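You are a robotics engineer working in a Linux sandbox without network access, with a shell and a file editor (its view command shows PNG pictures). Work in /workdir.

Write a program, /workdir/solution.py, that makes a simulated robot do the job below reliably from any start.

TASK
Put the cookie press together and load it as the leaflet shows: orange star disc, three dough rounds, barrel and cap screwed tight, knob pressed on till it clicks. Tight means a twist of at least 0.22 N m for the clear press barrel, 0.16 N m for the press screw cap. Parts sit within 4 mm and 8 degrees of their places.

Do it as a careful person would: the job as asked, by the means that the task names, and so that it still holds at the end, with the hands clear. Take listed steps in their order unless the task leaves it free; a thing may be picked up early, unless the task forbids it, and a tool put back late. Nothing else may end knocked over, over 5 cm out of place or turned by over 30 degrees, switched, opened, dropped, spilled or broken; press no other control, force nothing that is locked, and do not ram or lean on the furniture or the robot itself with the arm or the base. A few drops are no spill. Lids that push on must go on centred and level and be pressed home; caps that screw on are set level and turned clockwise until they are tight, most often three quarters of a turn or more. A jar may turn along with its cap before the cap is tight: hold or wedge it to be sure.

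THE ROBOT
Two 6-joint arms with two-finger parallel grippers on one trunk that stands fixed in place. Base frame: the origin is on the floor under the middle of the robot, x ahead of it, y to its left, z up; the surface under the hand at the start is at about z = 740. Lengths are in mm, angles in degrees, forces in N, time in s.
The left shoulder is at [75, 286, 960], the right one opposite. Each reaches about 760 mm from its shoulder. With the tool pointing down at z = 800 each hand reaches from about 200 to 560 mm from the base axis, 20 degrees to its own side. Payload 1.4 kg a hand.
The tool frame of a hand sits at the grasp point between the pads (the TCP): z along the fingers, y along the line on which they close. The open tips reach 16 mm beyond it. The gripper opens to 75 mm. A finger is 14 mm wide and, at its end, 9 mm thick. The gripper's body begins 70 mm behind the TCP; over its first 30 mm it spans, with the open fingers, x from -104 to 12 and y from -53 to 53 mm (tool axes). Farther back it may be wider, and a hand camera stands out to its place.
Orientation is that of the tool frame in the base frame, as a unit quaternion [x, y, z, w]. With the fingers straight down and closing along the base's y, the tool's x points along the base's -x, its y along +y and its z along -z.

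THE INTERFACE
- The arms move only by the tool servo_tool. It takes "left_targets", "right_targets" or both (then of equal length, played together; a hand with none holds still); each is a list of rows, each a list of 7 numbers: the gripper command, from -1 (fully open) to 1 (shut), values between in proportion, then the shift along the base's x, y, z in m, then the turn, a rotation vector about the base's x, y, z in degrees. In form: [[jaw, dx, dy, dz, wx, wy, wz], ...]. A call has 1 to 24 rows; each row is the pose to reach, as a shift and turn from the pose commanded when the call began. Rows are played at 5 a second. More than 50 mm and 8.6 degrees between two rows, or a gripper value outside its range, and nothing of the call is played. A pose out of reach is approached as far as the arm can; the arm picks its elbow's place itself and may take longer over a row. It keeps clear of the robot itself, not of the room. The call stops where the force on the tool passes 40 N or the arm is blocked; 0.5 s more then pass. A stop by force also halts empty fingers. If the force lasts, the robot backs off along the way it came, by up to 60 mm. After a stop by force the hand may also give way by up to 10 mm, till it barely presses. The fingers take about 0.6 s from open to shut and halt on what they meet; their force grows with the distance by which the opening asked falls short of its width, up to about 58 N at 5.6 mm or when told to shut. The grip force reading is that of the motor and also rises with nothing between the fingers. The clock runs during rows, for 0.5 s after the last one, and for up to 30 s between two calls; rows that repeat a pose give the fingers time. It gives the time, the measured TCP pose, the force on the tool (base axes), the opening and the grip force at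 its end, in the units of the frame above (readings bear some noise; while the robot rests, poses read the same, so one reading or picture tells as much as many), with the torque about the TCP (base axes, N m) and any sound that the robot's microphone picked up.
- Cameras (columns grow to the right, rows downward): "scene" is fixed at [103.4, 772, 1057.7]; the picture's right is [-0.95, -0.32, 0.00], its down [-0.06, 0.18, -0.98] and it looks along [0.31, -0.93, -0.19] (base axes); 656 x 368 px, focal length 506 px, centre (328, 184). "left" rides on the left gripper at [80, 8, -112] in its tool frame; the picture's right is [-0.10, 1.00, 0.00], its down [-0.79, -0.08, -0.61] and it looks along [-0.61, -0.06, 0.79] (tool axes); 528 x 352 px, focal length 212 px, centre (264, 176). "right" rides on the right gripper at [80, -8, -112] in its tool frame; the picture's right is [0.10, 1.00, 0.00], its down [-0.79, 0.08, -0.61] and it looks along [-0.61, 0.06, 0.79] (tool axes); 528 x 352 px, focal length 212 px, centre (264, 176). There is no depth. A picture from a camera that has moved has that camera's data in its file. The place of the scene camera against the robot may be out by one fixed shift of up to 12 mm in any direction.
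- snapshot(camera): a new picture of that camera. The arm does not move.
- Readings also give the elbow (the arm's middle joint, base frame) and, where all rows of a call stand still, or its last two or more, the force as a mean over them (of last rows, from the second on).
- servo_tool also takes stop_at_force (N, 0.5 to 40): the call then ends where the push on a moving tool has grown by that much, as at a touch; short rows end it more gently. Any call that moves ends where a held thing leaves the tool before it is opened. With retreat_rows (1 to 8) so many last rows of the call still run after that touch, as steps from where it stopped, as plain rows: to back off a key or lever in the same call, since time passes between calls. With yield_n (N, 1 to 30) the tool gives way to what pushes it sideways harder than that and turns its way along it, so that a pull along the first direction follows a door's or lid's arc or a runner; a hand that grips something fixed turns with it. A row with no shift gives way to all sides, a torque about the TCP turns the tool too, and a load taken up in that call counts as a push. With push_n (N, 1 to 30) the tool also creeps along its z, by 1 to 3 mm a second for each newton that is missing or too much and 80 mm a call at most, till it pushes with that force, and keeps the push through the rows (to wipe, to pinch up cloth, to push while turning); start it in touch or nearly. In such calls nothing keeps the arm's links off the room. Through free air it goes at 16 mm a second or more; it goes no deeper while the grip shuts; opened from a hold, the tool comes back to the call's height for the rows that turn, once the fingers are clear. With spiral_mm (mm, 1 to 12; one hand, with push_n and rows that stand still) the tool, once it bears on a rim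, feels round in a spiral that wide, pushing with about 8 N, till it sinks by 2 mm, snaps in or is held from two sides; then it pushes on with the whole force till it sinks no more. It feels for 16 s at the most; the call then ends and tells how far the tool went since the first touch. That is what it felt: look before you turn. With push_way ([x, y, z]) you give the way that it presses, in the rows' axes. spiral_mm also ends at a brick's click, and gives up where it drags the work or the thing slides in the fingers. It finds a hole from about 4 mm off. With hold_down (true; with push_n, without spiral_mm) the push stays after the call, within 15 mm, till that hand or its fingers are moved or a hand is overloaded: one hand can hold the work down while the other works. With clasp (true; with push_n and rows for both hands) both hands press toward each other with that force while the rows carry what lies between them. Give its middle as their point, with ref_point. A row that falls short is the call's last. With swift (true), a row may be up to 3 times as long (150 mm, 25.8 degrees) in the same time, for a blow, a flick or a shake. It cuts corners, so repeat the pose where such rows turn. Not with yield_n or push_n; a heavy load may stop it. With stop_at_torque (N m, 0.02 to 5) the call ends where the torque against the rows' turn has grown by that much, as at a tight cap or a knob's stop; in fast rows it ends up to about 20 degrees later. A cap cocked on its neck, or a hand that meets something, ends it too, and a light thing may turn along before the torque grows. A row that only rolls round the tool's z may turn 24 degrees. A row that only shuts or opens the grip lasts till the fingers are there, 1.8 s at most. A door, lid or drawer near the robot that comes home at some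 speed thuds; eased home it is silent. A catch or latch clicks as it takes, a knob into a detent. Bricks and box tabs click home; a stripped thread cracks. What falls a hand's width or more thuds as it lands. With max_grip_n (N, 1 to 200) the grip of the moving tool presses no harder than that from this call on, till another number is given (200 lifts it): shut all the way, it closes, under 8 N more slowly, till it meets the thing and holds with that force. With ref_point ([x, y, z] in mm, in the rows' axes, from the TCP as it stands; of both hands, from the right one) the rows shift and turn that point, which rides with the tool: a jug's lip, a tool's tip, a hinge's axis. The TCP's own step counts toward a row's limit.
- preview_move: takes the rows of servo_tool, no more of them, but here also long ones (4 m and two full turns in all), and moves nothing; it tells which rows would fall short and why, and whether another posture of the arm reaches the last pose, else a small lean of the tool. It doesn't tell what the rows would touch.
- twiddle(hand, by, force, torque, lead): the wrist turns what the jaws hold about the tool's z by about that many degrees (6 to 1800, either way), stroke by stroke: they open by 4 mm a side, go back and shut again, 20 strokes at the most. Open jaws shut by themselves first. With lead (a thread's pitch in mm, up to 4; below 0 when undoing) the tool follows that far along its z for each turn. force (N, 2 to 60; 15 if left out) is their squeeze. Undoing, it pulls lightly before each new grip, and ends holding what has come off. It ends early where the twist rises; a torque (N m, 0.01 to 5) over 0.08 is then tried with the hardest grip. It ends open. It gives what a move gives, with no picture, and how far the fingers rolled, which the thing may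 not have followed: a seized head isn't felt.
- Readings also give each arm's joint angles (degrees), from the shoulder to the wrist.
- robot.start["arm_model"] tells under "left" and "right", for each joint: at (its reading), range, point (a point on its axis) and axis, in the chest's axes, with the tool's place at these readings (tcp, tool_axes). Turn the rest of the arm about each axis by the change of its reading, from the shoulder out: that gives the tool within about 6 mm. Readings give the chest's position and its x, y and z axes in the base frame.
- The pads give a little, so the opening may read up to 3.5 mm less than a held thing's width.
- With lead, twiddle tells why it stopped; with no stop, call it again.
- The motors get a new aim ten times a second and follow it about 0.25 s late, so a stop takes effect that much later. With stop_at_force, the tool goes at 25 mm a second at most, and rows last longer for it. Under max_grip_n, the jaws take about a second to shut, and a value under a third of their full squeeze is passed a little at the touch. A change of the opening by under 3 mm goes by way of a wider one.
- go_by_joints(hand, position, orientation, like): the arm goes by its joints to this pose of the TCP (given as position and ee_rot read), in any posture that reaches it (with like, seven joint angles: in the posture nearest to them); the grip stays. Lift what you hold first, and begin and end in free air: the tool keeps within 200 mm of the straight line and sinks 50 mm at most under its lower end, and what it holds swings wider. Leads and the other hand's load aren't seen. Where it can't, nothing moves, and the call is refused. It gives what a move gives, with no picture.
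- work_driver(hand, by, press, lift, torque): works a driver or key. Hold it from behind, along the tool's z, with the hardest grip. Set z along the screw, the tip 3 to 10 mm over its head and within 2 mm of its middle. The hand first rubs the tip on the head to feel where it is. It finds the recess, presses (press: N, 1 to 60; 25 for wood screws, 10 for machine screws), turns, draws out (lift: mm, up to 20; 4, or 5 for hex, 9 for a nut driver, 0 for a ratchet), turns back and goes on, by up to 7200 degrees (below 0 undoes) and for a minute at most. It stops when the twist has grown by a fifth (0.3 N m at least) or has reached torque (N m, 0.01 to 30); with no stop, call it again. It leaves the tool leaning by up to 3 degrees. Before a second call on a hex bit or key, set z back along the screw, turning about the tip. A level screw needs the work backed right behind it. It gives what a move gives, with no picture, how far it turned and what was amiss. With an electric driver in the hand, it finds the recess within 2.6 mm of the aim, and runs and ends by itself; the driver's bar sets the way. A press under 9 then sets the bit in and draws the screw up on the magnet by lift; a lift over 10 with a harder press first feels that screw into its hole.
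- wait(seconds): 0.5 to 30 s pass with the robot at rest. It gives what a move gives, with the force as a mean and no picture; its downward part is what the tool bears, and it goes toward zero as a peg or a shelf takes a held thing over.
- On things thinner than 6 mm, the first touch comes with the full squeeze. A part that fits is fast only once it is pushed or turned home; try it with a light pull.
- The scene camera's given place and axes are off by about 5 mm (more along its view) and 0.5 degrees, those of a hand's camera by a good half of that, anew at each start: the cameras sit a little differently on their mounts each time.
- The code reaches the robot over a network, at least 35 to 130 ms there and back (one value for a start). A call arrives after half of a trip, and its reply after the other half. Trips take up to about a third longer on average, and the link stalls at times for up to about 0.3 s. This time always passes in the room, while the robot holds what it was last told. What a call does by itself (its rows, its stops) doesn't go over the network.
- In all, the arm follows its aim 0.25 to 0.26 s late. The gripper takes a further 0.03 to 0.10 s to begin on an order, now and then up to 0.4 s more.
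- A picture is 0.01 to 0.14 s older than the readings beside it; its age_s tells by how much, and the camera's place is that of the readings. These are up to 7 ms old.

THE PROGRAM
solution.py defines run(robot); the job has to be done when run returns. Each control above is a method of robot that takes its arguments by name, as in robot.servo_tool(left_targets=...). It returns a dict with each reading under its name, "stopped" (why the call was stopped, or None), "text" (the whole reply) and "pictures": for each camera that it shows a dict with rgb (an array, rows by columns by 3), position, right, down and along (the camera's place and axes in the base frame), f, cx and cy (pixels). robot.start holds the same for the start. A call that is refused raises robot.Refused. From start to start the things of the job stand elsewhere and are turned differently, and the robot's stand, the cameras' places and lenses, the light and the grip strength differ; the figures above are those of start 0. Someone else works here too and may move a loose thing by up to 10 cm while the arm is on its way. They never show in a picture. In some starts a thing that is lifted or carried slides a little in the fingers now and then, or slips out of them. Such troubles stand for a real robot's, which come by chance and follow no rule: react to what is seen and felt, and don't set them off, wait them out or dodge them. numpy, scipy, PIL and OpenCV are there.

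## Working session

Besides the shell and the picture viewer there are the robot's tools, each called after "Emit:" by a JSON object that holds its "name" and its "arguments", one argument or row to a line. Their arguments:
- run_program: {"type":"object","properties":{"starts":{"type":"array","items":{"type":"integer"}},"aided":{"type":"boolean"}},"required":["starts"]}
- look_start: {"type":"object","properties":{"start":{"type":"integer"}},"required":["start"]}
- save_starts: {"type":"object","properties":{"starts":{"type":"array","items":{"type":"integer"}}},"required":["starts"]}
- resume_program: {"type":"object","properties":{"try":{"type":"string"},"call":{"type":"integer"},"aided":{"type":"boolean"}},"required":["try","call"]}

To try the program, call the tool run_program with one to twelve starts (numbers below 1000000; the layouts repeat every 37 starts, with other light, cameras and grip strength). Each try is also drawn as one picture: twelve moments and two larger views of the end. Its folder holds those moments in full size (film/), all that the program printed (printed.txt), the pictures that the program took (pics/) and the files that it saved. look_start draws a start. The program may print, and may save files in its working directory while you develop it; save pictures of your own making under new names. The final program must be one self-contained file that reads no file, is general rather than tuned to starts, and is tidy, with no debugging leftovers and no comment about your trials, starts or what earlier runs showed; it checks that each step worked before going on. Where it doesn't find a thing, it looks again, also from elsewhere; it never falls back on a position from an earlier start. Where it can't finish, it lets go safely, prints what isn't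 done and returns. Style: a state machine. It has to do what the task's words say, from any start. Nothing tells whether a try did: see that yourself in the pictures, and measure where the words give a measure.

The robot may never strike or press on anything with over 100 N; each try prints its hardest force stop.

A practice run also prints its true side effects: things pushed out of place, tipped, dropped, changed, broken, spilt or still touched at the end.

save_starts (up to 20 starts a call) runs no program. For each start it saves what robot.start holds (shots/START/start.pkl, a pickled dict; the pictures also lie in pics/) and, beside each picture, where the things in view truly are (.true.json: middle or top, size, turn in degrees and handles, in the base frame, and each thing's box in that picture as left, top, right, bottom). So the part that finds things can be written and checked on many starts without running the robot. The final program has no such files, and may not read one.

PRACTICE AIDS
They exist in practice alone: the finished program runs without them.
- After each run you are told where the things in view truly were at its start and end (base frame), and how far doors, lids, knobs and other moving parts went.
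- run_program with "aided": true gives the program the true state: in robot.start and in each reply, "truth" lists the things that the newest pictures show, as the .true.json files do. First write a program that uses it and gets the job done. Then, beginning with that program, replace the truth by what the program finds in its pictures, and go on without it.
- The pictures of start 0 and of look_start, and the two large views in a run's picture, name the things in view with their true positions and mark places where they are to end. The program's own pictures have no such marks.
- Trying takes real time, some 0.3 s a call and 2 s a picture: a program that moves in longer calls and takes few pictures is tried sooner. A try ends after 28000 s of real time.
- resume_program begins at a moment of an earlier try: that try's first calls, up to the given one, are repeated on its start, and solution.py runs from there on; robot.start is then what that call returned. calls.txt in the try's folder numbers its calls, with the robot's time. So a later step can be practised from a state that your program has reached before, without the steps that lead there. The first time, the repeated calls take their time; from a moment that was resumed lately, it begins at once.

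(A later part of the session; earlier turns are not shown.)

```bash
cd /workdir; cat src/f_plan.py
```

```text
# ---------------------------------------------------------------- planning

# Spheres that enclose a finger (x, z, radius) and the rest of the hand (x, y, z, radius), in tool axes.
FINGER_SPHERES = ([(x, 11, 5) for x in (3, -4)] + [(x, 1, 6) for x in (2, -6, -13)]
                  + [(x, -12, 7) for x in (2, -9, -20)] + [(x, -27, 9) for x in (1, -14, -29)]
                  + [(x, -45, 11) for x in (0, -15, -30, -45)])
BODY_SPHERES = ([(x, y, -79, 20) for x in (-86, -59, -32, -5) for y in (-37, -12, 12, 37)]
                + [(80, 0, -112, 24), (45, 0, -130, 18), (-44, 0, -130, 48)])

# How far the fingertips reach beyond the TCP.
TIP = 16.0

# How far the wrist is wound either way for a stroke of screwing.
WIND = 110.0


class Handling(NamedTuple):
    """How a part is held: at what height, how far beyond the TCP, at what width and how hard."""
    height: float
    beyond: float
    width: float
    force: float

    @property
    def opening(self):
        return min(75.0, self.width + 24)

    def load(self, shape, pitch):
        """A body so held at this pitch, in the tool's frame."""
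        axes = attitude(0, pitch).T
        return Body(shape, self.beyond * UP - self.height * axes[:, 2], axes)

    def raised(self, height):
        return self._replace(height=self.height + height, force=200)

    def stretched(self):
        """This way, and ways with the very tips for a thing at the end of the arm's reach."""
        return [self] + [self._replace(height=self.height + 1, beyond=self.beyond + more) for more in (6, 12)]


HANDLING = {RING: Handling(14, 9, 58, 40), DISC: Handling(2, 14, 47, 25),
            BARREL: Handling(80, 8, 48, 200), COCOA: Handling(20, 8, 40, 15),
            VANILLA: Handling(20, 8, 40, 15), PLUNGER: Handling(68, 4, 11, 40),
            CAP: Handling(11, 11.5, 58, 40), KNOB: Handling(20, 10, 36, 200)}


class Grip(NamedTuple):
    """A way to take hold of a thing."""
    hand: Hand
    axes: np.ndarray
    handling: Handling

    def pose(self, body, back=0.0):
        """The tool's pose at the body, or so far back on its way there."""
        way = UP - self.axes[:, 2]
        point = body.foot + body.axes[:, 2] * self.handling.height
        return point - self.axes[:, 2] * self.handling.beyond + back * way / np.linalg.norm(way), self.axes


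def pitch_of(load):
    """The tool's pitch at which a load stands upright."""
    return math.degrees(math.atan2(-load.axes[0, 2], -load.axes[2, 2]))


def upright(hand, load, foot, swing):
    """The tool's pose with a load standing upright on a point."""
    axes = hand.facing(foot, swing, pitch_of(load))
    return foot - axes @ load.foot, axes


def spheres(hand, q, width, load=None):
    """Centres and radii of spheres round the fingers, the load, the hand and the forearm, in this order."""
    tcp, axes, (_, elbow, wrist, knuckle) = hand.arm.chain(q)
    local = [(x, side * (width / 2 + r - 1), z, r) for side in (-1, 1) for x, z, r in FINGER_SPHERES]
    for _, radius, low, high in load.shape.solids + load.shape.walls if load else ():
        local += [(*(load.foot + z * load.axes[:, 2]), radius) for z in np.arange(low + 4, high, 18)]
    local = np.array(local + BODY_SPHERES, float)
    true_tcp, true_axes = hand.arm.true_pose(q)
    links = np.vstack([knuckle, np.linspace(wrist, elbow, 5)]) + true_tcp - tcp
    return np.vstack([true_tcp + local[:, :3] @ true_axes.T, links]), np.append(local[:, 3], [45] * 6)


class Planner:
    """Finds free places, grips and ways among the things of a world.

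    A hand looks at a thing from HOVER before it takes it.
    """

    HOVER = 50.0
    SWINGS = sorted(range(-105, 106, 15), key=abs)

    def __init__(self, world):
        self.world, self.grid = world, Grid()
        self.bare, self.leaflet, self.rest = None, math.inf, []

    def map_table(self):
        """Work out where the table is bare, and where the leaflet and the discs' rest stand."""
        world, votes, weights = self.world, 0.0, 0.1
        for view in world.views:
            image, shown = view.overhead(self.grid, TABLE)
            weight = shown * view.nearness(self.grid)
            votes += weight * (((view.tint(image) / np.float32([0.07, 0.07, 0.2])) ** 2).sum(-1) < 1)
            weights += weight
        self.bare = cv2.medianBlur((votes > 0.4 * weights).astype(np.uint8), 3)
        discs = [t.body.foot for t in world.things if t.kind in (DISC, BLUE, YELLOW)]
        middle = np.abs(self.grid.y) < 150
        ends = (cv2.erode(self.bare, disk(10))[:, middle] * self.grid.x[:, None]).max(0)
        self.leaflet = max(np.percentile(ends, 15) + 10, *(t.body.foot[0] + 40 for t in world.things))
        along = max((a - b for a in discs for b in discs), key=np.linalg.norm)
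        along = along / np.linalg.norm(along) if along.any() else AHEAD
        self.rest = [(*(discs[0] + k * along)[:2], 32, TABLE + 10) for k in range(-90, 91, 15)]
        for thing in world.things:
            if thing.kind in PLAIN + (KNOB,):
                away = self.grid.distance_from(thing.body.foot) - thing.body.shape.radius
                if self.bare[(away > 14) & (away < 20)].mean() > 0.88:
                    self.bare[away <= 14] = 1
            if thing.doubt > 1:
                self.ground(thing)

    def ground(self, thing):
        """Take a thing's level for sure where it stands on the bare table, and doubt it elsewhere."""
        under = self.bare[self.grid.distance_from(thing.body.foot) < thing.body.shape.radius + 3]
        thing.doubt = 0.2 if under.size and under.mean() > 0.95 else 4.0
        if thing.doubt < 1:
            thing.level = thing.body.foot[2] = TABLE

    def obstacles(self, ignore=None):
        """Upright cylinders (x, y, radius, top) round all things but one."""
        columns = [column for body in self.world.others(ignore) for column in body.columns()]
        return np.reshape(self.rest + columns, (-1, 4))

    def room(self, centres, radii, obstacles):
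        """The least gap between some spheres and the things or the leaning leaflet."""
        aside = np.hypot(centres[:, :1] - obstacles[:, 0], centres[:, 1:2] - obstacles[:, 1]) - obstacles[:, 2]
        gaps = np.hypot(aside.clip(0), (centres[:, 2:] - obstacles[:, 3]).clip(0)).min(1, initial=999)
        leaflet = self.leaflet + 0.3 * (centres[:, 2] - TABLE) - centres[:, 0]
        return float((np.minimum(gaps, leaflet) - radii).min())

    def strain(self, hand, poses, width, obstacles, wanted):
        """The cost of these poses for want of room or for a straight arm; infinite if one can't be taken."""
        room, elbow = wanted, STRAIGHT + 4
        for pose in poses:
            q = hand.reaches(*pose)
            if q is None:
                return math.inf
            centres, radii = spheres(hand, q, width)
            body = (centres[:, 2] - radii - TABLE)[2 * len(FINGER_SPHERES):].min()
            room, elbow = min(room, body + 8, self.room(centres, radii, obstacles)), min(elbow, q[2])
        return (wanted - room) ** 2 / 3 + (STRAIGHT + 4 - elbow) ** 2 / 6 if room > 1 else math.inf

    def grip(self, hand, thing, handling, surcharges):
        """The cost and the best of a hand's grips on a thing, given what each pitch costs later on."""
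        obstacles, best = self.obstacles(thing), (math.inf, None)
        for (pitch, surcharge), swing in itertools.product(surcharges.items(), self.SWINGS):
            cost = pitch + surcharge + abs(swing) / 12
            if cost < best[0]:
                grip = Grip(hand, hand.facing(thing.body.foot, swing, pitch), handling)
                poses = [grip.pose(thing.body, back) for back in (0, self.HOVER, self.HOVER / 2)]
                best = cheapest([best, (cost + self.strain(hand, poses, handling.opening, obstacles, 16), grip)])
        return best

    def delivery(self, hand, load, foot, heights, onto=None):
        """The cost and the best swing for holding a load upright at these heights over a point."""
        obstacles, best = self.obstacles(onto), (math.inf, None)
        for swing in self.SWINGS:
            if abs(swing) / 12 < best[0]:
                poses = [upright(hand, load, foot + height * UP, swing) for height in heights]
                best = cheapest([best, (abs(swing) / 12 + self.strain(hand, poses, 70, obstacles, 20), swing)])
        return best

    def spot_costs(self, thing, hands):
        """A map of how ill each place suits for standing a thing on, to be worked at by these hands."""
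        margin = cv2.distanceTransform(np.pad(self.bare, 1), cv2.DIST_L2, 5)[1:-1, 1:-1] * CELL
        costs = np.where(margin > thing.body.shape.radius + 8, 3 * (60 - margin).clip(0), math.inf)
        for other in self.world.others(thing):
            gap = self.grid.distance_from(other.foot) - other.shape.radius - thing.body.shape.radius
            wanted = 75 if other.shape.height > 50 else 50
            costs += np.where(gap > 18, 2 * (wanted - gap).clip(0), math.inf)
            base = min((hand.arm.base for hand in hands), key=lambda point: apart(point, other.foot))
            if apart(base, other.foot) > 520:
                behind = other.foot + (base - other.foot) * 160 / apart(base, other.foot)
                costs += (120 - self.grid.distance_from(behind)).clip(0) * (apart(base, other.foot) - 520) / 100
        return costs

    def spot(self, thing, hand, heir):
        """A free place near a thing where one hand can stand it and another, or the same, take it well."""
        away = self.grid.distance_from(hand.arm.base)
        costs = self.spot_costs(thing, [heir]) + np.where((230 < away) & (away < 610), 0, math.inf)
        costs += 0.3 * self.grid.distance_from(thing.body.foot)
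        costs += (np.abs(self.grid.distance_from(heir.arm.base) - 380) - 90).clip(0)
        cell, place = self.grid.peak(-costs)
        return place if costs[cell] < math.inf else None

    def site(self, press, hands):
        """Where to build the press, and the hand that can screw on it there."""
        found = []
        for main, helper in (hands, hands[::-1]):
            near, far = (self.grid.distance_from(hand.arm.base) for hand in (main, helper))
            costs = self.spot_costs(press, hands) + np.where((270 < near) & (near < 435), 0, math.inf)
            costs += 0.6 * (far - 440).clip(0) + 200 * (far > 620)
            costs += 2 * (near - 400).clip(0) + 2 * (330 - near).clip(0)
            costs += 110 * (self.grid.distance_from(press.body.foot) > CELL)
            cell, place = self.grid.peak(-costs)
            found.append((costs[cell], place, main))
        cost, place, main = cheapest(found)
        if cost == math.inf:
            raise Trouble("there is no free place for the press")
        return place, main

    def meeting(self, hand, holder):
        """Where one hand can turn the lifted press while the other holds its ring, and the holder's pitch."""
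        obstacles, best = self.obstacles(), (math.inf, None)
        for x, y, z in itertools.product(range(280, 441, 40), range(40, 241, 40), (830, 860, 885)):
            place = np.array([x, y * hand.side, z], float)
            poses = [upright(hand, hand.load, place, swing) for swing in (0, WIND, -WIND)]
            cost = apart(place, hand.pose[0]) / 50 + (z - 830) / 10 + self.strain(hand, poses, 60, obstacles, 20)
            for pitch in (85, 80) if cost < best[0] else ():
                axes = holder.facing(place, 0, pitch)
                poses = [(place + 12 * UP - back * axes[:, 2], axes) for back in (90, 45, 4)]
                strain = self.strain(holder, poses, 75, obstacles, 30)
                best = cheapest([best, (cost + 85 - pitch + strain, (place, pitch))])
        if best[1] is None:
            raise Trouble("the hands find no place to meet")
        return best[1]

    def way(self, hand, goal):
        """Joint angles, row by row, of the lowest way to a goal that keeps well clear of everything."""
        obstacles, best = self.obstacles(), (-math.inf, None)
        for height in (0, 880, 920, 960, 1000, 1050):
            stops = [hand.q, self.raised(hand, hand.q, height), self.raised(hand, goal, height), goal]
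            way = stops[:1]
            for a, b in zip(stops, stops[1:]):
                if a is not b and np.abs(a - b).max() > 0.2:
                    probes = [hand.arm.chain(q)[:2] for q in np.linspace(a, b, 5)]
                    count = max(steps_between(p, q, 8, 1.8) for p, q in zip(probes, probes[1:]))
                    way += list(np.linspace(a, b, count + 1)[1:])
            rooms = []
            for q in way:
                centres, radii = spheres(hand, q, hand.width, hand.load)
                rooms.append(min(self.room(centres, radii, obstacles), (centres[:, 2] - radii).min() - TABLE - 25))
            ramp = 6.0 * np.arange(len(way))
            wanted = np.minimum(np.minimum(rooms[0] + ramp, rooms[-1] + ramp[::-1]), 30)
            best = max(best, (min(rooms - wanted), way[1:] or [goal]), key=lambda found: found[0])
            if best[0] > -3:
                break
        return best[1]

    @staticmethod
    def raised(hand, q, height):
        """Joint angles with the tool at least this high, drawn in as far as that needs."""
        tcp, axes, _ = hand.arm.chain(q)
        inward = (hand.arm.base - tcp) * [1, 1, 0] / apart(hand.arm.base, tcp)
        for pull in range(0, 300, 15) if tcp[2] < height else ():
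            found = hand.arm.joints(tcp + pull * inward + (height - tcp[2]) * UP, axes)
            if hand.arm.slack(found) > 2 and found[2] > STRAIGHT:
                return found
        return q
```

```bash
cd /workdir; cat src/g_job.py
```

```text
# ---------------------------------------------------------------- the job

class Step(NamedTuple):
    """A part's place in the press.

    Heights are those of its foot over the table: where it ends up, where it meets the press when
    it is off centre, and how low it gets in the hand. It is lined up from gap above the mouth, and
    goes in with its far edge dipped by lean. twist is what it is screwed to, in N m.
    """
    kind: Kind
    seat: float
    mouth: float
    release: float
    gap: float = 32.0
    lean: float = 0.0
    twist: float = 0.0


STEPS = (Step(DISC, 8, 32, 25, gap=48, lean=20), Step(BARREL, 13, 24, 17.5, twist=0.22),
         Step(COCOA, 13, 108, 98), Step(VANILLA, 37, 108, 98), Step(COCOA, 61, 108, 98),
         Step(PLUNGER, 85, 108, 85), Step(CAP, 96, 175, 101, gap=24, twist=0.16), Step(KNOB, 165, 175, 165, gap=24))

# The pitches of the hand, and those at which its camera judges distances well.
PITCHES = range(0, 56, 5)
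STEEP = range(0, 26, 5)

# Poses of the left hand (x, y, z, yaw, pitch); the right one's are mirrored.
PARK = (230, 390, 1000, 25, 0)
LOOKOUTS = ((330, 300, 990, 0, 0), (400, 260, 980, -5, 30), (470, 130, 930, -100, 15),
            (350, 70, 980, -35, 25), (270, 90, 960, -60, -5), (400, 10, 920, 30, 5), (300, 150, 910, 10, 12))


def mirrored(hand, x, y, z, yaw, pitch):
    return np.array([x, y * hand.side, z], float), attitude(yaw * hand.side, pitch)


class Job:
    """The state machine. Each state is a method that returns the next one."""

    TRIES = 8

    def __init__(self, robot):
        self.link = Link(robot)
        self.hands = Hand(self.link, "left", 1), Hand(self.link, "right", -1)
        self.world = World([hand.arm for hand in self.hands])
        self.planner = Planner(self.world)
        self.hand = self.main = self.hands[1]
        self.press = self.before = self.part = self.carrying = None
        self.stage, self.swing = self.survey, 0.0
        self.done = self.troubles = self.misses = self.moves = self.rounds = 0

    @property
    def step(self):
        return STEPS[self.done]

    def run(self, state=None):
        state = state or self.survey
        while state:
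            try:
                state = state()
            except Trouble as trouble:
                print(f"{state.__name__}: {trouble}")
                self.troubles += 1
                state = self.recover if self.troubles < self.TRIES else self.give_up

    # ------------------------------------------------------------ getting about and looking

    def other(self, hand):
        return self.hands[hand is self.hands[0]]

    def travel(self, hand, tcp, axes):
        goal = hand.reaches(tcp, axes, -1)
        if goal is None:
            raise Trouble(f"the {hand.name} arm can't reach far enough")
        hand.follow(self.planner.way(hand, goal))

    def park(self, hand):
        self.travel(hand, *mirrored(hand, *PARK))

    def use(self, hand):
        """Go on with this hand, with the other one out of the way."""
        if hand is not self.hand:
            self.park(self.hand)
            self.hand = hand
        return hand

    def scout(self, hand):
        """Pictures from the lookouts that are clear; each round has other ones."""
        self.use(hand).open()
        shift = 30 * turn(100 * self.rounds * UP)[:, 0] * (self.rounds > 0)
        for lookout in LOOKOUTS:
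            tcp, axes = mirrored(hand, *lookout)
            if self.planner.strain(hand, [(tcp + shift, axes)], 75, self.planner.obstacles(), 25) == 0:
                self.travel(hand, tcp + shift, axes)
                yield hand.look()

    def seek(self, thing):
        """Look all over the table for a thing that has left its place."""
        views = []
        self.rounds += 1
        for hand in (self.hand, self.other(self.hand)):
            for view in self.scout(hand):
                views.append(view)
                if len(views) > 1 and self.world.trace(thing, views[-3:]):
                    return
        raise Trouble(f"the {thing.kind.name} is nowhere to be seen")

    def steepest(self, thing, handling):
        """The best grip on a thing by either hand, if nothing is to be carried."""
        return cheapest([self.planner.grip(hand, thing, handling, dict.fromkeys(PITCHES, 4 * (hand is not self.hand)))
                         for hand in self.hands])[1]

    def visit(self, thing):
        """A picture of a thing from close above."""
        grip = self.steepest(thing, Handling(thing.body.shape.height + 20, 0, 75, 0))
        if grip:
            self.use(grip.hand).open()
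            self.travel(grip.hand, *grip.pose(thing.body, 25))
        return self.hand.look()

    def confirm(self, view, thing):
        """Whether a thing is still at its place; if not, find out where it went."""
        if view.load is None:
            self.world.learn(view)
        before = thing.body
        if self.world.measure(view, thing):
            return apart(before.foot, thing.body.foot) < 5
        if not self.world.trace(thing, [view], 140):
            if view.load is not None:
                raise Trouble(f"the {thing.kind.name} has left its place")
            self.seek(thing)
        self.planner.ground(thing)
        return False

    # ------------------------------------------------------------ handling

    def best_grip(self, thing, handling, place=None, heights=(0, 35), lean=0.0, choosy=False):
        """The best grip of either hand that can also hold a thing over this place, or over a free one."""
        found = [(50 if choosy else math.inf, None)]
        for hand in self.hands:
            goal = self.planner.spot(thing, hand, self.main) if place is None else place
            if goal is not None:
                surcharges = {pitch + lean: 4 * (hand is not self.hand) - lean + self.planner.delivery(
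                    hand, handling.load(thing.kind.shape, pitch), goal, heights, self.press)[0]
                    for pitch in (STEEP if choosy else PITCHES)}
                found.append(self.planner.grip(hand, thing, handling, surcharges))
        return cheapest(found)[1]

    def press_grip(self):
        """The grip for putting the next part into the press: a good one, till the part has been moved twice."""
        step = self.step
        heights = step.release, step.mouth + step.gap
        return self.best_grip(self.part, HANDLING[step.kind], self.press.body.foot, heights, step.lean, self.moves < 2)

    def screwing_grip(self):
        """A grip from straight above on the press's top part, with the wrist wound back."""
        handling = HANDLING[self.step.kind].raised(self.step.seat + 2)
        return Grip(self.main, self.main.facing(self.press.body.foot, WIND), handling)

    def take(self, thing, choose):
        """Grip a thing in the way that choose gives, following it if it is moved meanwhile."""
        for _ in range(6):
            grip = choose()
            if grip is None:
                raise Trouble(f"there is no way to take the {thing.kind.name}")
            hand = self.use(grip.hand)
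            hand.open(grip.handling.opening)
            self.travel(hand, *grip.pose(thing.body, Planner.HOVER))
            if self.confirm(hand.look(), thing):
                break
        else:
            raise Trouble(f"the {thing.kind.name} doesn't stay put")
        self.world.unpin(thing)
        pose = grip.pose(thing.body)
        hand.glide(*grip.pose(thing.body, 28), 12)
        for force in (12, 17, 22):
            if hand.glide(*pose, 5, stop_at_force=force) or np.linalg.norm(hand.pose[0] - pose[0]) < 4:
                break
        else:
            raise Trouble(f"the fingers met something on their way to the {thing.kind.name}")
        hand.settle(*pose, within=1.5)
        hand.grip(grip.handling.force)
        if not -4.5 < hand.width - grip.handling.width < 1.5 + thing.doubt:
            raise Trouble(f"the fingers missed the {thing.kind.name}")
        return grip

    def lift(self, thing, grip):
        """See how a thing that was just gripped sits in the fingers, and raise it."""
        hand = grip.hand
        held = thing.body.within(*hand.pose)
        axes = attitude(0, pitch_of(held)).T
        point = (held.foot + grip.handling.height * held.axes[:, 2]) * [1, 0, 1]
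        hand.load = Body(held.shape, point - grip.handling.height * axes[:, 2], axes)
        across = grip.axes[:, 1]
        twists = shifts((across, 2), (np.cross(across, UP), 7))
        hand.load = hand.look().fit(hand.carried, twists, held=True)[0].within(*hand.pose)
        self.world.things.remove(thing)
        self.carrying = thing
        hand.glide(hand.pose[0] + 12 * UP, grip.axes, 6)
        hand.glide(*grip.pose(thing.body, Planner.HOVER))

    def let_go(self, hand, push=5):
        """Ease off this push, open and go back."""
        hand.nudge(push * UP)
        hand.open(hand.width + 26)
        self.carrying = None
        hand.withdraw(Planner.HOVER)

    def set_down(self, place=None):
        """Stand the load on the table, at this place or at a free one close by."""
        hand, thing = self.hand, self.carrying
        thing.body = hand.carried
        place = self.planner.spot(thing, hand, self.main) if place is None else place
        swing = None if place is None else self.planner.delivery(hand, hand.load, place, (0, 35))[1]
        if swing is None:
            raise Trouble(f"the {thing.kind.name} can't be set down")
        self.travel(hand, *upright(hand, hand.load, place + 35 * UP, swing))
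        hand.inspect_load()
        hand.glide(*upright(hand, hand.load, place + 12 * UP, swing), 8)
        hand.sink(12)
        self.stand(thing, hand.carried.foot)
        self.let_go(hand)
        self.confirm(hand.look(), thing)

    def stand(self, thing, point):
        """Enter a thing as standing on the table under a point."""
        thing.body = Body(thing.kind.shape, [point[0], point[1], TABLE])
        self.world.things.append(thing)
        self.planner.ground(thing)

    def leaned(self):
        """A body that stands upright when the load leans as the step asks."""
        return self.hand.load.moved(np.append(np.zeros(3), -self.step.lean * LEFT))

    def over_press(self, height, out=0.0):
        """The tool's pose with the load so high over the press, and so far beyond its middle."""
        tcp, axes = upright(self.hand, self.leaned(), self.press.body.foot + height * UP, self.swing)
        return tcp + out * np.cross(axes[:, 1], UP), axes

    def shift_press(self, point):
        """Take the press to have been dragged to under a point."""
        self.world.unpin(self.press)
        self.press.body = Body(self.press.kind.shape, [point[0], point[1], TABLE])

    def restack(self, height=None):
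        """Have the press's shape show the step's part at this height, or not at all."""
        self.world.unpin(self.press)
        self.press.kind = self.before if height is None else self.before.topped(self.step.kind, height)
        self.press.body = Body(self.press.kind.shape, self.press.body.foot)

    # ------------------------------------------------------------ states

    def survey(self):
        """Look over the table with both hands and find all the parts."""
        for hand in self.hands:
            views = list(self.scout(hand))
            hand.calibrate(views)
            self.world.views += views
        self.rounds += 1
        self.world.take_stock()
        missing = [kind.name for kind in self.world.missing() if kind not in (BLUE, YELLOW)]
        if missing:
            raise Trouble(f"not found: {', '.join(missing)}")
        self.planner.map_table()
        self.press = next(thing for thing in self.world.things if thing.kind is RING)
        self.stage = self.place_ring
        return self.stage

    def place_ring(self):
        """Have the ring stand where both hands can work at it."""
        ring = self.press
        place, self.main = self.planner.site(ring, self.hands)
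        if apart(place, ring.body.foot) > 2 * CELL:
            self.lift(ring, self.take(ring, lambda: self.best_grip(ring, HANDLING[RING], place)))
            self.set_down(place)
        self.stage = self.fetch
        return self.stage

    def fetch(self):
        """Pick up the next part."""
        parts = [thing for thing in self.world.things if thing.kind is self.step.kind]
        self.part = min(parts, key=lambda thing: apart(thing.body.foot, self.press.body.foot))
        self.before, self.misses = self.press.kind, 0
        if self.part.doubt > 1 or self.press_grip() is None:
            return self.relocate
        self.lift(self.part, self.take(self.part, self.press_grip))
        return self.line_up

    def relocate(self):
        """Move a part that stands unevenly or far out to a place where it can be gripped well."""
        part, handlings = self.part, HANDLING[self.step.kind].stretched()
        if self.moves > 3:
            raise Trouble(f"there is no good place for the {part.kind.name}")
        self.lift(part, self.take(
            part, lambda: next(filter(None, (self.best_grip(part, handling) for handling in handlings)), None)))
        self.set_down()
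        self.moves += 1
        return self.fetch

    def line_up(self):
        """Hold the part just over the press, centred on it by the camera."""
        hand, step, press = self.hand, self.step, self.press
        for gap in (step.gap, 16):
            heights = step.release, step.mouth + gap
            _, self.swing = self.planner.delivery(hand, self.leaned(), press.body.foot, heights, press)
            if self.swing is not None:
                break
        else:
            raise Trouble(f"the {step.kind.name} can't be brought to the press")
        self.travel(hand, *self.over_press(step.mouth + gap))
        if not self.confirm(hand.inspect_load(), press):
            self.misses += 1
            if self.misses > 4:
                raise Trouble("the press doesn't stay put")
            return self.line_up
        pose = self.over_press(step.mouth + 6, -2 if step.lean else 0)
        hand.glide(*pose, 5)
        hand.settle(*pose)
        return self.tuck if step.lean else self.insert

    def tuck(self):
        """Dip the disc's far edge into the ring and draw the ring along by it, which centres the two."""
        height = self.step.release + 2.5
        self.hand.glide(*self.over_press(height, -2), 2, stop_at_force=12)
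        self.hand.glide(*self.over_press(height, 7), 1.5, stop_at_force=12)
        self.shift_press(self.hand.carried.middle)
        return self.insert

    def insert(self):
        """Let the part sink into its place, and tell by how low it gets whether it has gone in."""
        hand, step = self.hand, self.step
        self.world.unpin(self.press)
        self.link.heard = ""
        hand.sink(max(4, hand.carried.foot[2] - TABLE - step.release))
        height = hand.carried.foot[2] - TABLE
        if self.press_home(hand) if step.kind is KNOB else height < step.release + 4:
            self.stage = self.inspect
            self.let_go(hand, 9 if step.kind is KNOB else 5)
            return self.stage
        if abs(height - step.mouth) < 6:
            hand.deepen(height - step.mouth)
        hand.glide(*self.over_press(step.mouth + 14), 6)
        self.misses += 1
        if self.misses > 2:
            raise Trouble(f"the {step.kind.name} doesn't go in")
        return self.line_up

    def press_home(self, hand):
        """Press the knob harder, once it is over the stem; True if it has clicked."""
        for force in (14, 24):
            if "snap" not in self.link.heard and hand.carried.foot[2] - TABLE < self.step.mouth - 1:
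                hand.sink(5, force)
        return "snap" in self.link.heard

    def inspect(self):
        """See that the part is at its place, and look for it on the table if it isn't."""
        step, press = self.step, self.press
        height = step.release if step.twist else step.seat
        self.restack(height)
        view = self.visit(press)
        self.world.learn(view)
        self.world.measure(view, press)
        body = Body(step.kind.shape, press.body.foot + height * UP)
        if step.kind in (DISC, COCOA, VANILLA):
            there = view.filling(body, press.body.foot + step.mouth * UP) is step.kind
        else:
            twists = np.vstack([level_shifts(2), shifts((UP, 3))])
            there = view.fit(body, twists, [Body(self.before.shape, press.body.foot)])[1] > 0.3
        if there:
            self.stage = self.run_down if step.twist else self.tamp if step.kind is DISC else self.advance
            return self.stage
        self.restack()
        if self.confirm(view, press):
            self.part.body = Body(step.kind.shape, press.body.foot)
            self.seek(self.part)
            self.stand(self.part, self.part.body.foot)
            self.stage = self.fetch
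        self.restack(height if self.stage == self.inspect else None)
        raise Trouble(f"the {step.kind.name} isn't at its place")

    def tamp(self):
        """Feel with the fingertips that the disc lies flat, and rub it home if it doesn't."""
        hand, top = self.use(self.main), self.step.seat + DISC.shape.height
        axes = hand.facing(self.press.body.foot)
        hand.open(4)
        self.travel(hand, self.press.body.foot + (top + TIP + 40) * UP, axes)
        hand.glide(self.press.body.foot + (top + TIP + 14) * UP, axes, 8)
        hand.sink(14)
        flat = hand.pose[0][2] - TIP - TABLE < top + 4
        if not flat:
            rub = [(5 * turn(angle * UP)[:, 0], np.zeros(3)) for angle in range(0, 720, 36)]
            hand.servo(rub, push_n=3, push_way=list(-UP))
        hand.withdraw(Planner.HOVER)
        if not flat:
            raise Trouble("the disc didn't lie flat")
        self.stage = self.advance
        return self.stage

    def run_down(self):
        """Screw the part most of the way down while the press stands on the table."""
        for _ in range(2):
            hand = self.take(self.press, self.screwing_grip).hand
            for _ in range(2):
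                hand.screw(WIND, 14, push_n=8, push_way=list(-UP))
            self.shift_press(hand.pose[0])
            self.let_go(hand, 9)
        self.restack(self.step.seat + 1)
        self.stage = self.tighten
        return self.stage

    def tighten(self):
        """Lift the press, hold its ring with the other hand and turn the part till it is tight."""
        hand, holder = self.main, self.other(self.main)
        self.lift(self.press, self.take(self.press, self.screwing_grip))
        site = self.press.body.foot
        place, pitch = self.planner.meeting(hand, holder)
        self.travel(hand, *upright(hand, hand.load, place, WIND))
        hand.inspect_load()
        self.hold_ring(holder, hand.carried, pitch)
        tight = self.twist(hand)
        self.free_ring(holder)
        if tight:
            self.restack(self.step.seat)
            self.stage = self.advance
        self.set_down(site)
        if not tight:
            raise Trouble(f"the {self.step.kind.name} isn't tight yet")
        return self.stage

    def hold_ring(self, holder, press, pitch):
        ring = press.foot + 12 * UP
        axes = holder.facing(ring, 0, pitch)
        holder.open()
        self.world.things.append(Thing(self.press.kind, press))
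        try:
            self.travel(holder, ring - 90 * axes[:, 2], axes)
        finally:
            self.world.things.pop()
        holder.glide(ring - 50 * axes[:, 2], axes)
        holder.glide(ring - 4 * axes[:, 2], axes, 8, stop_at_force=12)
        holder.settle(ring - 4 * axes[:, 2], axes, within=1.5)
        holder.grip(200)
        if not -4.5 < holder.width - HANDLING[RING].width < 1.5:
            raise Trouble("the fingers missed the ring")

    def free_ring(self, holder):
        holder.open()
        tcp, axes = holder.pose
        holder.glide(tcp - 86 * axes[:, 2], axes)
        self.park(holder)

    def twist(self, hand):
        """Turn clockwise as far as the wrist goes; True once the torque is well past the step's."""
        def left():
            return WIND + hand.side * hand.q[5]

        friction = 0.0
        while left() > 5:
            angle = min(66.0, left())
            if not hand.screw(angle, int(angle / 3), stop_at_torque=0.15):
                break
            friction = np.clip(hand.reading("torque")[2], 0.05, 0.2)
        while left() > -4:
            hand.screw(2.5, rest=1)
            if hand.reading("torque")[2] > self.step.twist + 0.25 + max(friction, 0.05):
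                return True
        return False

    def advance(self):
        self.done, self.troubles, self.moves = self.done + 1, 0, 0
        self.stage = self.fetch if self.done < len(STEPS) else self.finish
        return self.stage

    def finish(self):
        """See that the press still stands, and take the hands away."""
        self.confirm(self.visit(self.press), self.press)
        self.park(self.hand)

    def recover(self):
        """Free the hands, stand on the table what they hold, find what they lost and try again."""
        hand, holder = self.hand, self.other(self.hand)
        if apart(holder.pose[0], hand.pose[0]) < 150:
            self.free_ring(holder)
        if hand.load is not None:
            self.set_down()
        else:
            hand.open(hand.width + 26)
            hand.withdraw(Planner.HOVER)
        if self.carrying:
            thing, self.carrying = self.carrying, None
            if thing is not self.press and apart(hand.lost.foot, self.press.body.foot) < 15:
                self.stage = self.inspect
                return self.stage
            self.stand(thing, hand.lost.foot)
            self.confirm(self.visit(thing), thing)
        if self.press:
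            self.confirm(self.visit(self.press), self.press)
        return self.stage

    def give_up(self):
        """Let go of everything safely, and tell what isn't done."""
        with contextlib.suppress(Trouble):
            self.recover()
        with contextlib.suppress(Trouble):
            if self.hand.load is not None:
                self.hand.sink(self.hand.carried.foot[2] - TABLE)
                self.let_go(self.hand)
            self.park(self.hand)
        print("not done:", ", ".join(step.kind.name for step in STEPS[self.done:]) or "the last look at the press")


def run(robot):
    Job(robot).run()
```

```bash
cd /workdir; cat dev/harness.py; cat dev/show.py; cat dev/brief.sh; cat dev/ed.py; ls dev
```

```text
import sys,time,pickle,copy,functools,traceback; sys.path.insert(0,'/workdir/dev')
import press as P
from press import *
np.set_printoptions(precision=1,suppress=True,linewidth=200)
NAMES={'orange disc':'orange','blue disc':'blue cl','yellow disc':'yellow fl','cocoa round':'cocoa','vanilla round':'vanilla','knob':'press knob','cap':'screw cap','ring':'foot ring','plunger':'plunger','barrel':'barrel','press':'foot ring'}
class S: n=0;t=0;truth=[];job=None;state='';recs=[];f=None;calls=[];seen=[]
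def log(*a): print(f'{S.n} t{S.t:.0f}',*a,file=S.f,flush=True)
def true_of(name,near):
    T=[t for t in S.truth if NAMES[name] in t['name']]
    return min(T,key=lambda t:np.linalg.norm(np.array(t['centre'])-near)) if T else None
def show(t): return 'none' if t is None else f"{[int(x) for x in t['centre']]} y{t.get('yaw',0):.0f} T{t.get('tilt')} z{t['foot_top_z'][0]:.0f}"
class Rec:
    def __init__(s,r): s.r=r;s.start=r.start;s.Refused=r.Refused
    def __getattr__(s,n):
        def g(**k):
            o=getattr(s.r,n)(**k);S.n+=1;S.t=o.get('t',S.t)
            if o.get('truth'): S.truth=o['truth']
            S.calls.append((S.n,S.state,n,k,{a:b for a,b in o.items() if a not in('pictures','text')}))
            if n=='servo_tool':
                S.job.link.now=o
                h='left' if 'left_targets' in k else 'right';opt={a:b for a,b in k.items() if 'targets' not in a and a!='push_way'}
                ex={a:b for a,b in o.items() if a in('heard',) or 'since' in a}
                if o['stopped'] or ex or set(opt)-{'stop_at_force'} or S.state in('insert','tighten'):
                    H=S.job.hands[h=='right'];p,R=H.pose
                    log('   .',h[0],opt,'foot' if H.load else 'tcp',H.carried.foot if H.load else p,'yaw%.0f'%bearing([R[1,1],-R[0,1]]),'F',H.reading('wrist_force'),'Tz',o[h+'_torque'][2],'w',H.width,(o['stopped'] or '')[:90],ex or '')
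            return o
        return g
def slim(v):
    v=copy.copy(v);v.name=v.hand.name;v.hand=None;v.sightings=[];return v
def hook(cls,name):
    def deco(f):
        old=getattr(cls,name);new=lambda *a,**k:f(old,*a,**k);new.__name__=new.__qualname__=name;setattr(cls,name,new)
    return deco
def part_name():
    J=S.job;return (J.carrying or J.press).kind.name
@hook(World,'measure')
def _(old,W,view,thing,*a):
    prior=thing.body;r=old(W,view,thing,*a);t=true_of(thing.kind.name,thing.body.middle)
    q=W.match(view,thing.kind,thing.body,1,W.others(thing))[1]
    S.recs.append(dict(tag='measure',n=S.n,state=S.state,done=S.job.done,kind=thing.kind,prior=prior,body=thing.body,others=W.others(thing),truth=S.truth,ok=r))
    s=''
    if view.load is not None and t:
        b=view.load.placed(view.tcp,view.tool);u=true_of(part_name(),b.middle)
        if u:
            e=(b.middle-thing.body.foot)-(np.array(u['centre'])-[*t['centre'][:2],740]);a=view.tool[:,1]
            s=f"ERR {part_name()[:3]} {view.hand.name[0]} out {e@np.cross(a,UP):.1f} side {e@a:.1f} z {e[2]:.1f} pitch {pitch_of(view.load):.0f} T{u['tilt']}"
    log('  measure',thing.kind.name,r,'q%.2f'%q,thing.body.foot,'moved',thing.body.foot-prior.foot,'true',show(t),s)
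    return r
@hook(Hand,'inspect_load')
def _(old,H,*a):
    prior=H.load;v=old(H,*a);b=H.load
    S.recs.append(dict(tag='load',n=S.n,state=S.state,done=S.job.done,prior=prior,body=b,truth=S.truth))
    if b is not prior: log('  LOAD',b.foot,'d',b.middle-prior.middle,'pitch %.1f d%.1f'%(pitch_of(b),pitch_of(b)-pitch_of(prior)),'w',H.width,'true',show(true_of(part_name(),H.carried.middle)))
    return v
@hook(Hand,'look')
def _(old,H):
    v=old(H);S.seen.append((dict(tag='look',n=S.n,state=S.state,done=S.job.done,truth=S.truth,press=S.job.press and (S.job.press.kind,S.job.press.body)),v,v.load))
    return v
@hook(Hand,'settle')
def _(old,H,tcp,axes,**k):
    n=S.n;e=H.pose[0]-tcp;r=old(H,tcp,axes,**k);log('  settle',e,'->',H.pose[0]-tcp,S.n-n,'calls');return r
@hook(Hand,'sink')
def _(old,H,*a,**k):
    r=old(H,*a,**k)
    if H.load: log('  SUNK',part_name(),'to %.1f'%(H.carried.foot[2]-740),'want',S.job.step.release if S.state=='insert' else 0)
    return r
@hook(World,'trace')
def _(old,W,thing,*a):
    r=old(W,thing,*a);log('  TRACE',thing.kind.name,r,thing.body.foot,'true',show(true_of(thing.kind.name,thing.body.middle)));return r
@hook(View,'filling')
def _(old,v,*a):
    r=old(v,*a);log('  filling',r and r.name);return r
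STATES=[n for n in vars(Job)][list(vars(Job)).index('survey'):]
def dump(J):
    rb,J.link.robot=J.link.robot,None;rg=[(v.rgb,v.free) for v in J.world.views]
    for v in J.world.views: v.rgb=v.free=None
    pickle.dump(J,open(f'job_{S.n}.pkl','wb'));J.link.robot=rb
    for v,(a,b) in zip(J.world.views,rg): v.rgb,v.free=a,b
for name in STATES:
    if callable(getattr(Job,name)) and getattr(Job,name).__code__.co_argcount==1:
        def f(old,J,name=name):
            S.state=name
            if name!='advance': log(name.upper(),J.step.kind.name if J.done<len(STEPS) else '')
            if name in('fetch','tighten','run_down','recover','place_ring','finish'): dump(J)
            if name=='fetch' and J.done>=S.until: return None
            try: return old(J)
            except Trouble as e: log('TROUBLE',e);raise
        hook(Job,name)(f)
def go(robot,until=99,resume=None,state=None,n=0):
    S.f=open('log.txt','w');S.until=until;rb=Rec(robot);S.n=n
    try:
        if resume:
            J=pickle.load(open(resume,'rb'));J.link.robot=rb;J.link.now=robot.start;S.job=J;J.run(getattr(J,state))
        else: J=S.job=Job(rb);J.run()
        log('END',J.done);print('done',J.done,'t',S.t,'cpu %.0f'%time.process_time())
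    except Exception: traceback.print_exc(file=S.f);S.f.flush();print(traceback.format_exc()[-600:])
    finally:
        for r,v,_ in S.seen:
            w=slim(v);w.rgb=cv2.imencode('.png',w.rgb)[1];w.free=cv2.imencode('.png',w.free)[1];S.recs.append(dict(r,view=w))
        pickle.dump((S.recs,S.calls),open('recs.pkl','wb'))
"""python3 dev/show.py run n1 n2 ... : crops of the recorded views with fitted contours"""
import sys,pickle; sys.path.insert(0,'/workdir/dev')
from press import *
def load(run):
    R,C=pickle.load(open(f'/workdir/runs/{run}/recs.pkl','rb'));V={}
    for r in R:
        if r['tag']=='look': v=V[r['n']]=r['view'];v.rgb=cv2.imdecode(v.rgb,-1);v.free=cv2.imdecode(v.free,-1)
    for r in R: r['view']=V.get(r['n'])
    return R,C
def crop(v,bodies,centre=None,half=70,scale=3,label=''):
    c=v.project(bodies[0].middle if centre is None else centre)
    M=np.float32([[scale,0,-(c[0]-half-.5)*scale-.5],[0,scale,-(c[1]-half-.5)*scale-.5]])
    im=cv2.warpAffine(v.rgb[...,::-1],M,(int(2*half*scale),)*2,flags=cv2.INTER_CUBIC)
    for b,col in zip(bodies,[(0,255,0),(255,0,255),(0,255,255)]):
        for p in (v.project(b.contour(v.eye)[0])-c+half)*scale: 
            x,y=int(p[0]),int(p[1])
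            if 0<=x<im.shape[1]-1 and 0<=y<im.shape[0]-1: im[y:y+2,x:x+1]=col
    cv2.putText(im,label,(3,14),0,.5,(0,0,255),1);return im
def sheet(ims,cols=4):
    cols=min(cols,len(ims));ims=ims+[ims[0]*0]*(-len(ims)%cols);cv2.imwrite('/workdir/tmp/m.png',np.vstack([np.hstack(ims[i:i+cols]) for i in range(0,len(ims),cols)]))
if __name__=='__main__':
    ims=[];full=False
    for a in sys.argv[1:]:
        if a=='full': full=True;continue
        if 'start' in a: R=load(a)[0];run=a;continue
        rs=[r for r in R if r['n']==int(a)];v=rs[0]['view']
        bs=[r['body'] if r['tag']=='measure' else r['body'].placed(v.tcp,v.tool) for r in rs if 'body' in r][::-1]
        if full: ims.append(v.rgb[...,::-1].copy());cv2.putText(ims[-1],f"{run[-7:]} {a}",(3,14),0,.5,(0,0,255),1)
        else: ims.append(crop(v,bs,None if bs else v.tcp+v.tool[:,2]*30,label=f"{run[-7:]} {a} {rs[0]['state']}",half=65,scale=2.5))
    sheet(ims,2 if full else 4)
# sh dev/brief.sh run from to : compact log lines between call numbers
awk -v a=$2 -v b=$3 '$1>=a && $1<=b' /workdir/runs/$1/log.txt | grep -v settle | sed -e 's/  */ /g' -e "s/'stop_at_force'/sf/;s/'stop_at_torque'/st/;s/'max_grip_n'/g/;s/'push_n'/p/;s/ {}//;s/measure //;s/stopped in row/stop/" | cut -c1-${4:-175}
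def sub(f,a,b,c=1):
    s=open(f).read();assert s.count(a)>=1,(f,a);assert c==0 or s.count(a)==c,(f,a,s.count(a));open(f,'w').write(s.replace(a,b))
A,B,C,D,E_,F,G=['/workdir/src/'+n+'.py' for n in('a_geometry','b_shapes','c_vision','d_world','e_hands','f_plan','g_job')]
__pycache__
ba0.py
bare.py
base.py
brief.sh
build.sh
cal0.py
col0.py
depth.py
ed.py
fing0.py
fing1.py
fit0.py
fit1.py
fit2.py
harness.py
kin.py
kin0.py
lag.py
mont.py
press.py
prof.py
replay.py
rz.py
seq.py
show.py
stub.py
sum.sh
sum2.sh
tdough.py
tdough2.py
tfill.py
tinsp.py
tload.py
tplan.py
tplan2.py
truecam.py
truths.py
tsurvey.py
xarm.py
```

```bash
cd /workdir; sh dev/brief.sh 037_start15 25 100 200
```

```text
30 t43 PLACE_RING orange disc
32 t66 ring True q0.37 [502.3 -22.6 740. ] moved [ 1. -0.1 0. ] true [510, -19, 752] y-93 T0 z740 
36 t73 . r {g: 40} tcp [502.5 -23.4 763.9] yaw-73 F [-0.6 -0.3 -0.3] Tz -0.02 w 56.3 
44 t92 . r {p: 5.0} foot [327.7 -41.7 742. ] yaw89 F [-0.7 -0.8 0.3] Tz 0.0 w 56.3 
45 t93 . r {p: 5.0} foot [327.9 -41.4 741.4] yaw89 F [-0.2 0.2 4.3] Tz -0.01 w 56.3 
45 t93 SUNK ring to 1.4 want 0
49 t96 ring True q0.45 [328.5 -40.5 740. ] moved [-0.3 -0.1 0. ] true [338, -38, 752] y69 T0 z740 
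49 t96 FETCH orange disc
52 t102 orange disc True q0.52 [284.5 47.9 758.1] moved [0.1 0.8 0. ] true [294, 49, 760] y-84 T0 z758 
59 t113 . r {g: 25} tcp [278.2 46.1 786.2] yaw12 F [-0.3 0.1 -0.1] Tz 0.01 w 0.0 
59 t113 TROUBLE the fingers missed the orange disc
59 t113 RECOVER orange disc
64 t120 ring True q0.47 [328.1 -41.1 740. ] moved [-0.4 -0.6 0. ] true [338, -38, 752] y69 T0 z740 
64 t120 FETCH orange disc
67 t125 orange disc True q0.46 [284.3 47.8 758. ] moved [0.2 0.4 0. ] true [294, 49, 760] y-84 T0 z758 
74 t135 . r {g: 25} tcp [275.7 45.7 788.2] yaw12 F [ 0.6 -0.2 0.1] Tz -0.02 w 0.0 
74 t135 TROUBLE the fingers missed the orange disc
74 t135 RECOVER orange disc
79 t142 ring True q0.45 [328.3 -41.1 740. ] moved [-0.1 -0.5 0. ] true [338, -38, 752] y69 T0 z740 
79 t142 FETCH orange disc
82 t147 orange disc True q0.49 [284.8 47.7 758. ] moved [0.5 0.5 0. ] true [294, 49, 760] y-84 T0 z758 
89 t157 . r {g: 25} tcp [277.8 45.3 787.2] yaw12 F [-0.9 0.1 -0.2] Tz -0.05 w 0.0 
89 t157 TROUBLE the fingers missed the orange disc
89 t157 RECOVER orange disc
94 t164 ring True q0.45 [328.5 -41.1 739.9] moved [ 0.1 -0.4 0. ] true [338, -38, 752] y69 T0 z740 
94 t164 FETCH orange disc
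97 t170 orange disc True q0.48 [284.5 47.2 758. ] moved [0.5 0.4 0. ] true [294, 49, 760] y-84 T0 z758 
```

```bash
cd /workdir; sh dev/brief.sh 037_start20 25 110 200
```

```text
30 t42 PLACE_RING orange disc
32 t64 ring True q0.41 [463.3 13.7 740. ] moved [-0.3 1.6 0. ] true [463, 9, 752] y-116 T0 z740 
35 t70 . r {g: 40} tcp [463.5 14.2 762.5] yaw-67 F [0.6 0.7 0.8] Tz 0.06 w 55.7 
43 t85 . r {p: 5.0} foot [299.9 23.8 740.7] yaw99 F [-2.3 -2.6 1.7] Tz 0.04 w 55.7 
44 t86 . r {p: 5.0} foot [299.9 24.2 740.6] yaw99 F [ 0.3 -1.4 3.7] Tz 0.02 w 55.7 
44 t86 SUNK ring to 0.6 want 0
48 t90 ring True q0.42 [300. 24.7 740. ] moved [ 0.3 -0.2 0. ] true [299, 23, 752] y50 T0 z740 
48 t90 FETCH orange disc
52 t100 orange disc True q0.51 [417.5 106.8 758.3] moved [-0.3 -0.5 0. ] true [418, 105, 760] y-91 T0 z758 
56 t106 . r {g: 25} tcp [412.7 105.8 771.5] yaw4 F [-0.8 -1. 0.1] Tz -0.02 w 46.2 
59 t110 LINE_UP orange disc
61 t114 ring True q0.38 [298.9 25.4 740. ] moved [-0.7 0.5 0. ] true [299, 23, 752] y50 T0 z740 ERR ora r out 0.6 side 0.3 z -1.6 pitch 20 T20
66 t123 TUCK orange disc
68 t127 INSERT orange disc
69 t128 . r {p: 5.0} foot [298.7 29.9 764.2] yaw99 F [ 0.3 -2.2 0.9] Tz 0.03 w 46.2 
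70 t129 . r {p: 5.0} foot [298.7 29.9 763.9] yaw99 F [-0.6 -1.7 3.2] Tz 0.06 w 46.2 
70 t129 SUNK orange disc to 23.9 want 25
71 t130 . r foot [298.8 29.8 764.3] yaw99 F [ 0. -0.7 1.2] Tz 0.02 w 46.2 
72 t131 . r tcp [299.6 28.8 778. ] yaw99 F [-0.3 0.4 0.1] Tz 0.04 w 72.4 
73 t133 . r tcp [298.1 28.5 820.9] yaw99 F [ 0.4 -0.6 -0.6] Tz 0.0 w 72.4 
73 t133 INSPECT orange disc
76 t137 press True q0.48 [298.9 27.2 740. ] moved [ 0. -0. 0.] true [299, 25, 752] y50 T0 z740 
76 t137 filling orange disc
76 t137 TAMP orange disc
82 t152 . l {p: 5.0} tcp [301.1 23.8 800.2] yaw-49 F [0.5 0. 6.8] Tz 0.01 w 3.2 
83 t156 . l {p: 3} tcp [302.8 22.8 800.4] yaw-49 F [-1.9 2.5 4.5] Tz 0.04 w 3.2 
84 t158 TROUBLE the disc didn't lie flat
84 t158 RECOVER orange disc
90 t172 press True q0.46 [298.1 27.5 740. ] moved [-0.5 0.3 0. ] true [299, 25, 752] y50 T0 z740 
90 t172 TAMP orange disc
96 t186 . l {p: 5.0} tcp [298.6 25.2 800.1] yaw-49 F [-1.1 1.1 9.4] Tz 0.0 w 4.9 
97 t191 . l {p: 3} tcp [302. 23.1 800.3] yaw-49 F [-2.4 2.5 5.4] Tz 0.0 w 4.9 
98 t193 TROUBLE the disc didn't lie flat
98 t193 RECOVER orange disc
104 t206 press True q0.46 [298.9 27.3 740. ] moved [0.2 0.2 0. ] true [299, 25, 752] y50 T0 z740 
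104 t206 TAMP orange disc
110 t220 . l {p: 5.0} tcp [300.3 25.2 800. ] yaw-49 F [-2.5 2.8 8.2] Tz 0.02 w 3.8 
```

```bash
cd /workdir; sh dev/brief.sh 037_start19 25 130 220
```

```text
30 t41 PLACE_RING orange disc
33 t66 ring True q0.42 [487.3 125.3 740.1] moved [0. 0.8 0. ] true [487, 123, 752] y85 T0 z740 
36 t71 . l {g: 40} tcp [485.9 126.9 761.1] yaw-52 F [0.3 0.3 0.5] Tz -0.04 w 55.9 
41 t78 LOAD [-3.3 -0.1 21.9] d [-1.1 -1. 0.9] pitch 0.1 d0.5 w 55.9 true [310, -87, 790] y80 T0 z778
43 t82 . l {p: 5.0} foot [309.9 -86.9 740.2] yaw-57 F [ 1.5 -0.2 0. ] Tz -0.04 w 55.9 
44 t83 . l {p: 5.0} foot [309. -87.3 739.5] yaw-57 F [-2. 2.8 4.4] Tz 0.01 w 55.9 
44 t83 SUNK ring to -0.5 want 0
48 t87 ring True q0.42 [309.8 -86.3 740. ] moved [ 0. -0.1 0. ] true [310, -86, 752] y80 T0 z740 
48 t87 FETCH orange disc
51 t92 orange disc True q0.56 [433.2 204.9 758. ] moved [-0.4 0.3 0. ] true [433, 204, 760] y-88 T0 z758 
56 t100 . l {g: 25} tcp [428.2 204.5 771.7] yaw1 F [ 0.5 -1.3 0.9] Tz -0.01 w 46.7 
59 t103 LINE_UP orange disc
61 t106 LOAD [-1.3 -0.3 15.9] d [-2.3 0.5 1.7] pitch 21.5 d1.4 w 46.7 true [308, -88, 825] y-146 T19 z815
61 t106 ring True q0.36 [310.6 -84.8 740. ] moved [0.9 1.3 0. ] true [310, -86, 752] y80 T0 z740 ERR ora l out 2.0 side 0.2 z -1.1 pitch 22 T19
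66 t114 TUCK orange disc
68 t118 INSERT orange disc
69 t119 . l {p: 5.0} foot [312.1 -89.2 764.7] yaw-57 F [ 0.4 -0.5 1.7] Tz 0.05 w 46.7 
70 t121 . l {p: 5.0} foot [312. -89.3 764.4] yaw-57 F [ 0.7 -0.9 3.3] Tz 0.03 w 46.7 
70 t121 SUNK orange disc to 24.4 want 25
71 t121 . l foot [312.1 -89.2 764.7] yaw-57 F [0.3 0.4 1.7] Tz 0.02 w 46.7 
72 t122 . l tcp [312. -88.3 780.3] yaw-57 F [ 0.8 -0.1 0.3] Tz -0.01 w 72.3 
73 t124 . l tcp [310.9 -85.3 820.5] yaw-57 F [ 0.5 -1. -0.9] Tz 0.03 w 72.3 
73 t124 INSPECT orange disc
76 t127 press True q0.46 [305.8 -90.8 740. ] moved [-3.9 -1.6 0. ] true [305, -91, 752] y80 T0 z740 
76 t127 filling orange disc
76 t127 TAMP orange disc
82 t141 . r {p: 5.0} tcp [307.2 -89.3 770.7] yaw41 F [-0.2 -0.2 0.7] Tz -0.02 w 3.4 
83 t142 . r {p: 5.0} tcp [308.2 -88.5 766.6] yaw41 F [-0.1 0.4 3.9] Tz -0.03 w 3.8 
84 t143 . r {p: 5.0} tcp [308.2 -88.4 766.5] yaw41 F [-1.5 -0.3 5.8] Tz 0.01 w 3.8 
85 t145 FETCH barrel
89 t152 barrel True q0.43 [484.9 306.1 740. ] moved [-0.9 -1.1 0. ] true [485, 307, 787] y28 T0 z740 
93 t159 . l {g: 200} tcp [485. 306.7 826.4] yaw1 F [0.7 0.1 1.4] Tz -0.01 w 47.1 
96 t162 LINE_UP barrel
98 t167 press True q0.38 [308. -90.1 740. ] moved [2.1 0.7 0. ] true [305, -91, 752] y80 T0 z740 ERR bar l out -0.4 side 0.6 z 0.6 pitch 0 T0
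103 t175 INSERT barrel
104 t177 . l {p: 5.0} foot [309. -91.4 764.8] yaw-117 F [ 4.1 -7.3 1.4] Tz -0.01 w 46.1 
105 t178 . l {p: 5.0} foot [309.3 -91.1 763.9] yaw-117 F [ 0.6 -0.2 3.5] Tz -0.01 w 46.1 
105 t178 SUNK barrel to 23.9 want 17.5
106 t179 . l foot [309. -88.5 767.7] yaw-117 F [-3. 6. -2.1] Tz -0.01 w 46.1 
106 t179 LINE_UP barrel
108 t180 LOAD [-0.5 -0.2 95.1] d [-0.9 -0.5 8.8] pitch 0.7 d0.7 w 46.1 true [308, -93, 839] y-84 T0 z791
108 t180 press True q0.28 [ 306.5 -100.8 740. ] moved [ -1.5 -10.7 0. ] true [309, -93, 786] y81 T0 z774 ERR bar l out -8.6 side -0.1 z -2.4 pitch 1 T0
108 t180 LINE_UP barrel
110 t184 press True q0.31 [ 299.2 -107.6 740. ] moved [-7.3 -6.8 0. ] true [303, -99, 791] y64 T0 z779 ERR bar l out -10.7 side -1.4 z -1.6 pitch 1 T0
110 t184 LINE_UP barrel
112 t186 press True q0.32 [ 290.9 -111.6 740. ] moved [-8.3 -4. 0. ] true [299, -106, 791] y64 T0 z779 ERR bar l out -10.6 side 3.2 z -1.5 pitch 1 T0
112 t186 LINE_UP barrel
114 t188 press True q0.31 [ 285.3 -119.6 740. ] moved [-5.5 -8. 0. ] true [291, -113, 791] y62 T0 z779 ERR bar l out -10.1 side 0.5 z -1.6 pitch 1 T0
114 t188 TROUBLE the press doesn't stay put
114 t188 RECOVER barrel
114 t188 TROUBLE the barrel can't be set down
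114 t188 RECOVER barrel
114 t188 TROUBLE the barrel can't be set down
114 t188 RECOVER barrel
114 t188 TROUBLE the barrel can't be set down
114 t188 RECOVER barrel
114 t188 TROUBLE the barrel can't be set down
114 t188 RECOVER barrel
114 t188 TROUBLE the barrel can't be set down
114 t188 RECOVER barrel
114 t188 TROUBLE the barrel can't be set down
114 t188 RECOVER barrel
114 t188 TROUBLE the barrel can't be set down
114 t188 GIVE_UP barrel
114 t188 RECOVER barrel
114 t188 TROUBLE the barrel can't be set down
115 t193 . l {p: 5.0} foot [ 291.9 -114.8 755.6] yaw-136 F [ 1.3 -3.2 3.3] Tz 0.0 w 46.1 
116 t194 . l {p: 5.0} foot [ 292.3 -114.1 755.4] yaw-136 F [ 0.4 -2.5 4.9] Tz 0.03 w 46.1 
116 t194 SUNK barrel to 15.4 want 0
121 t204 END 1
```

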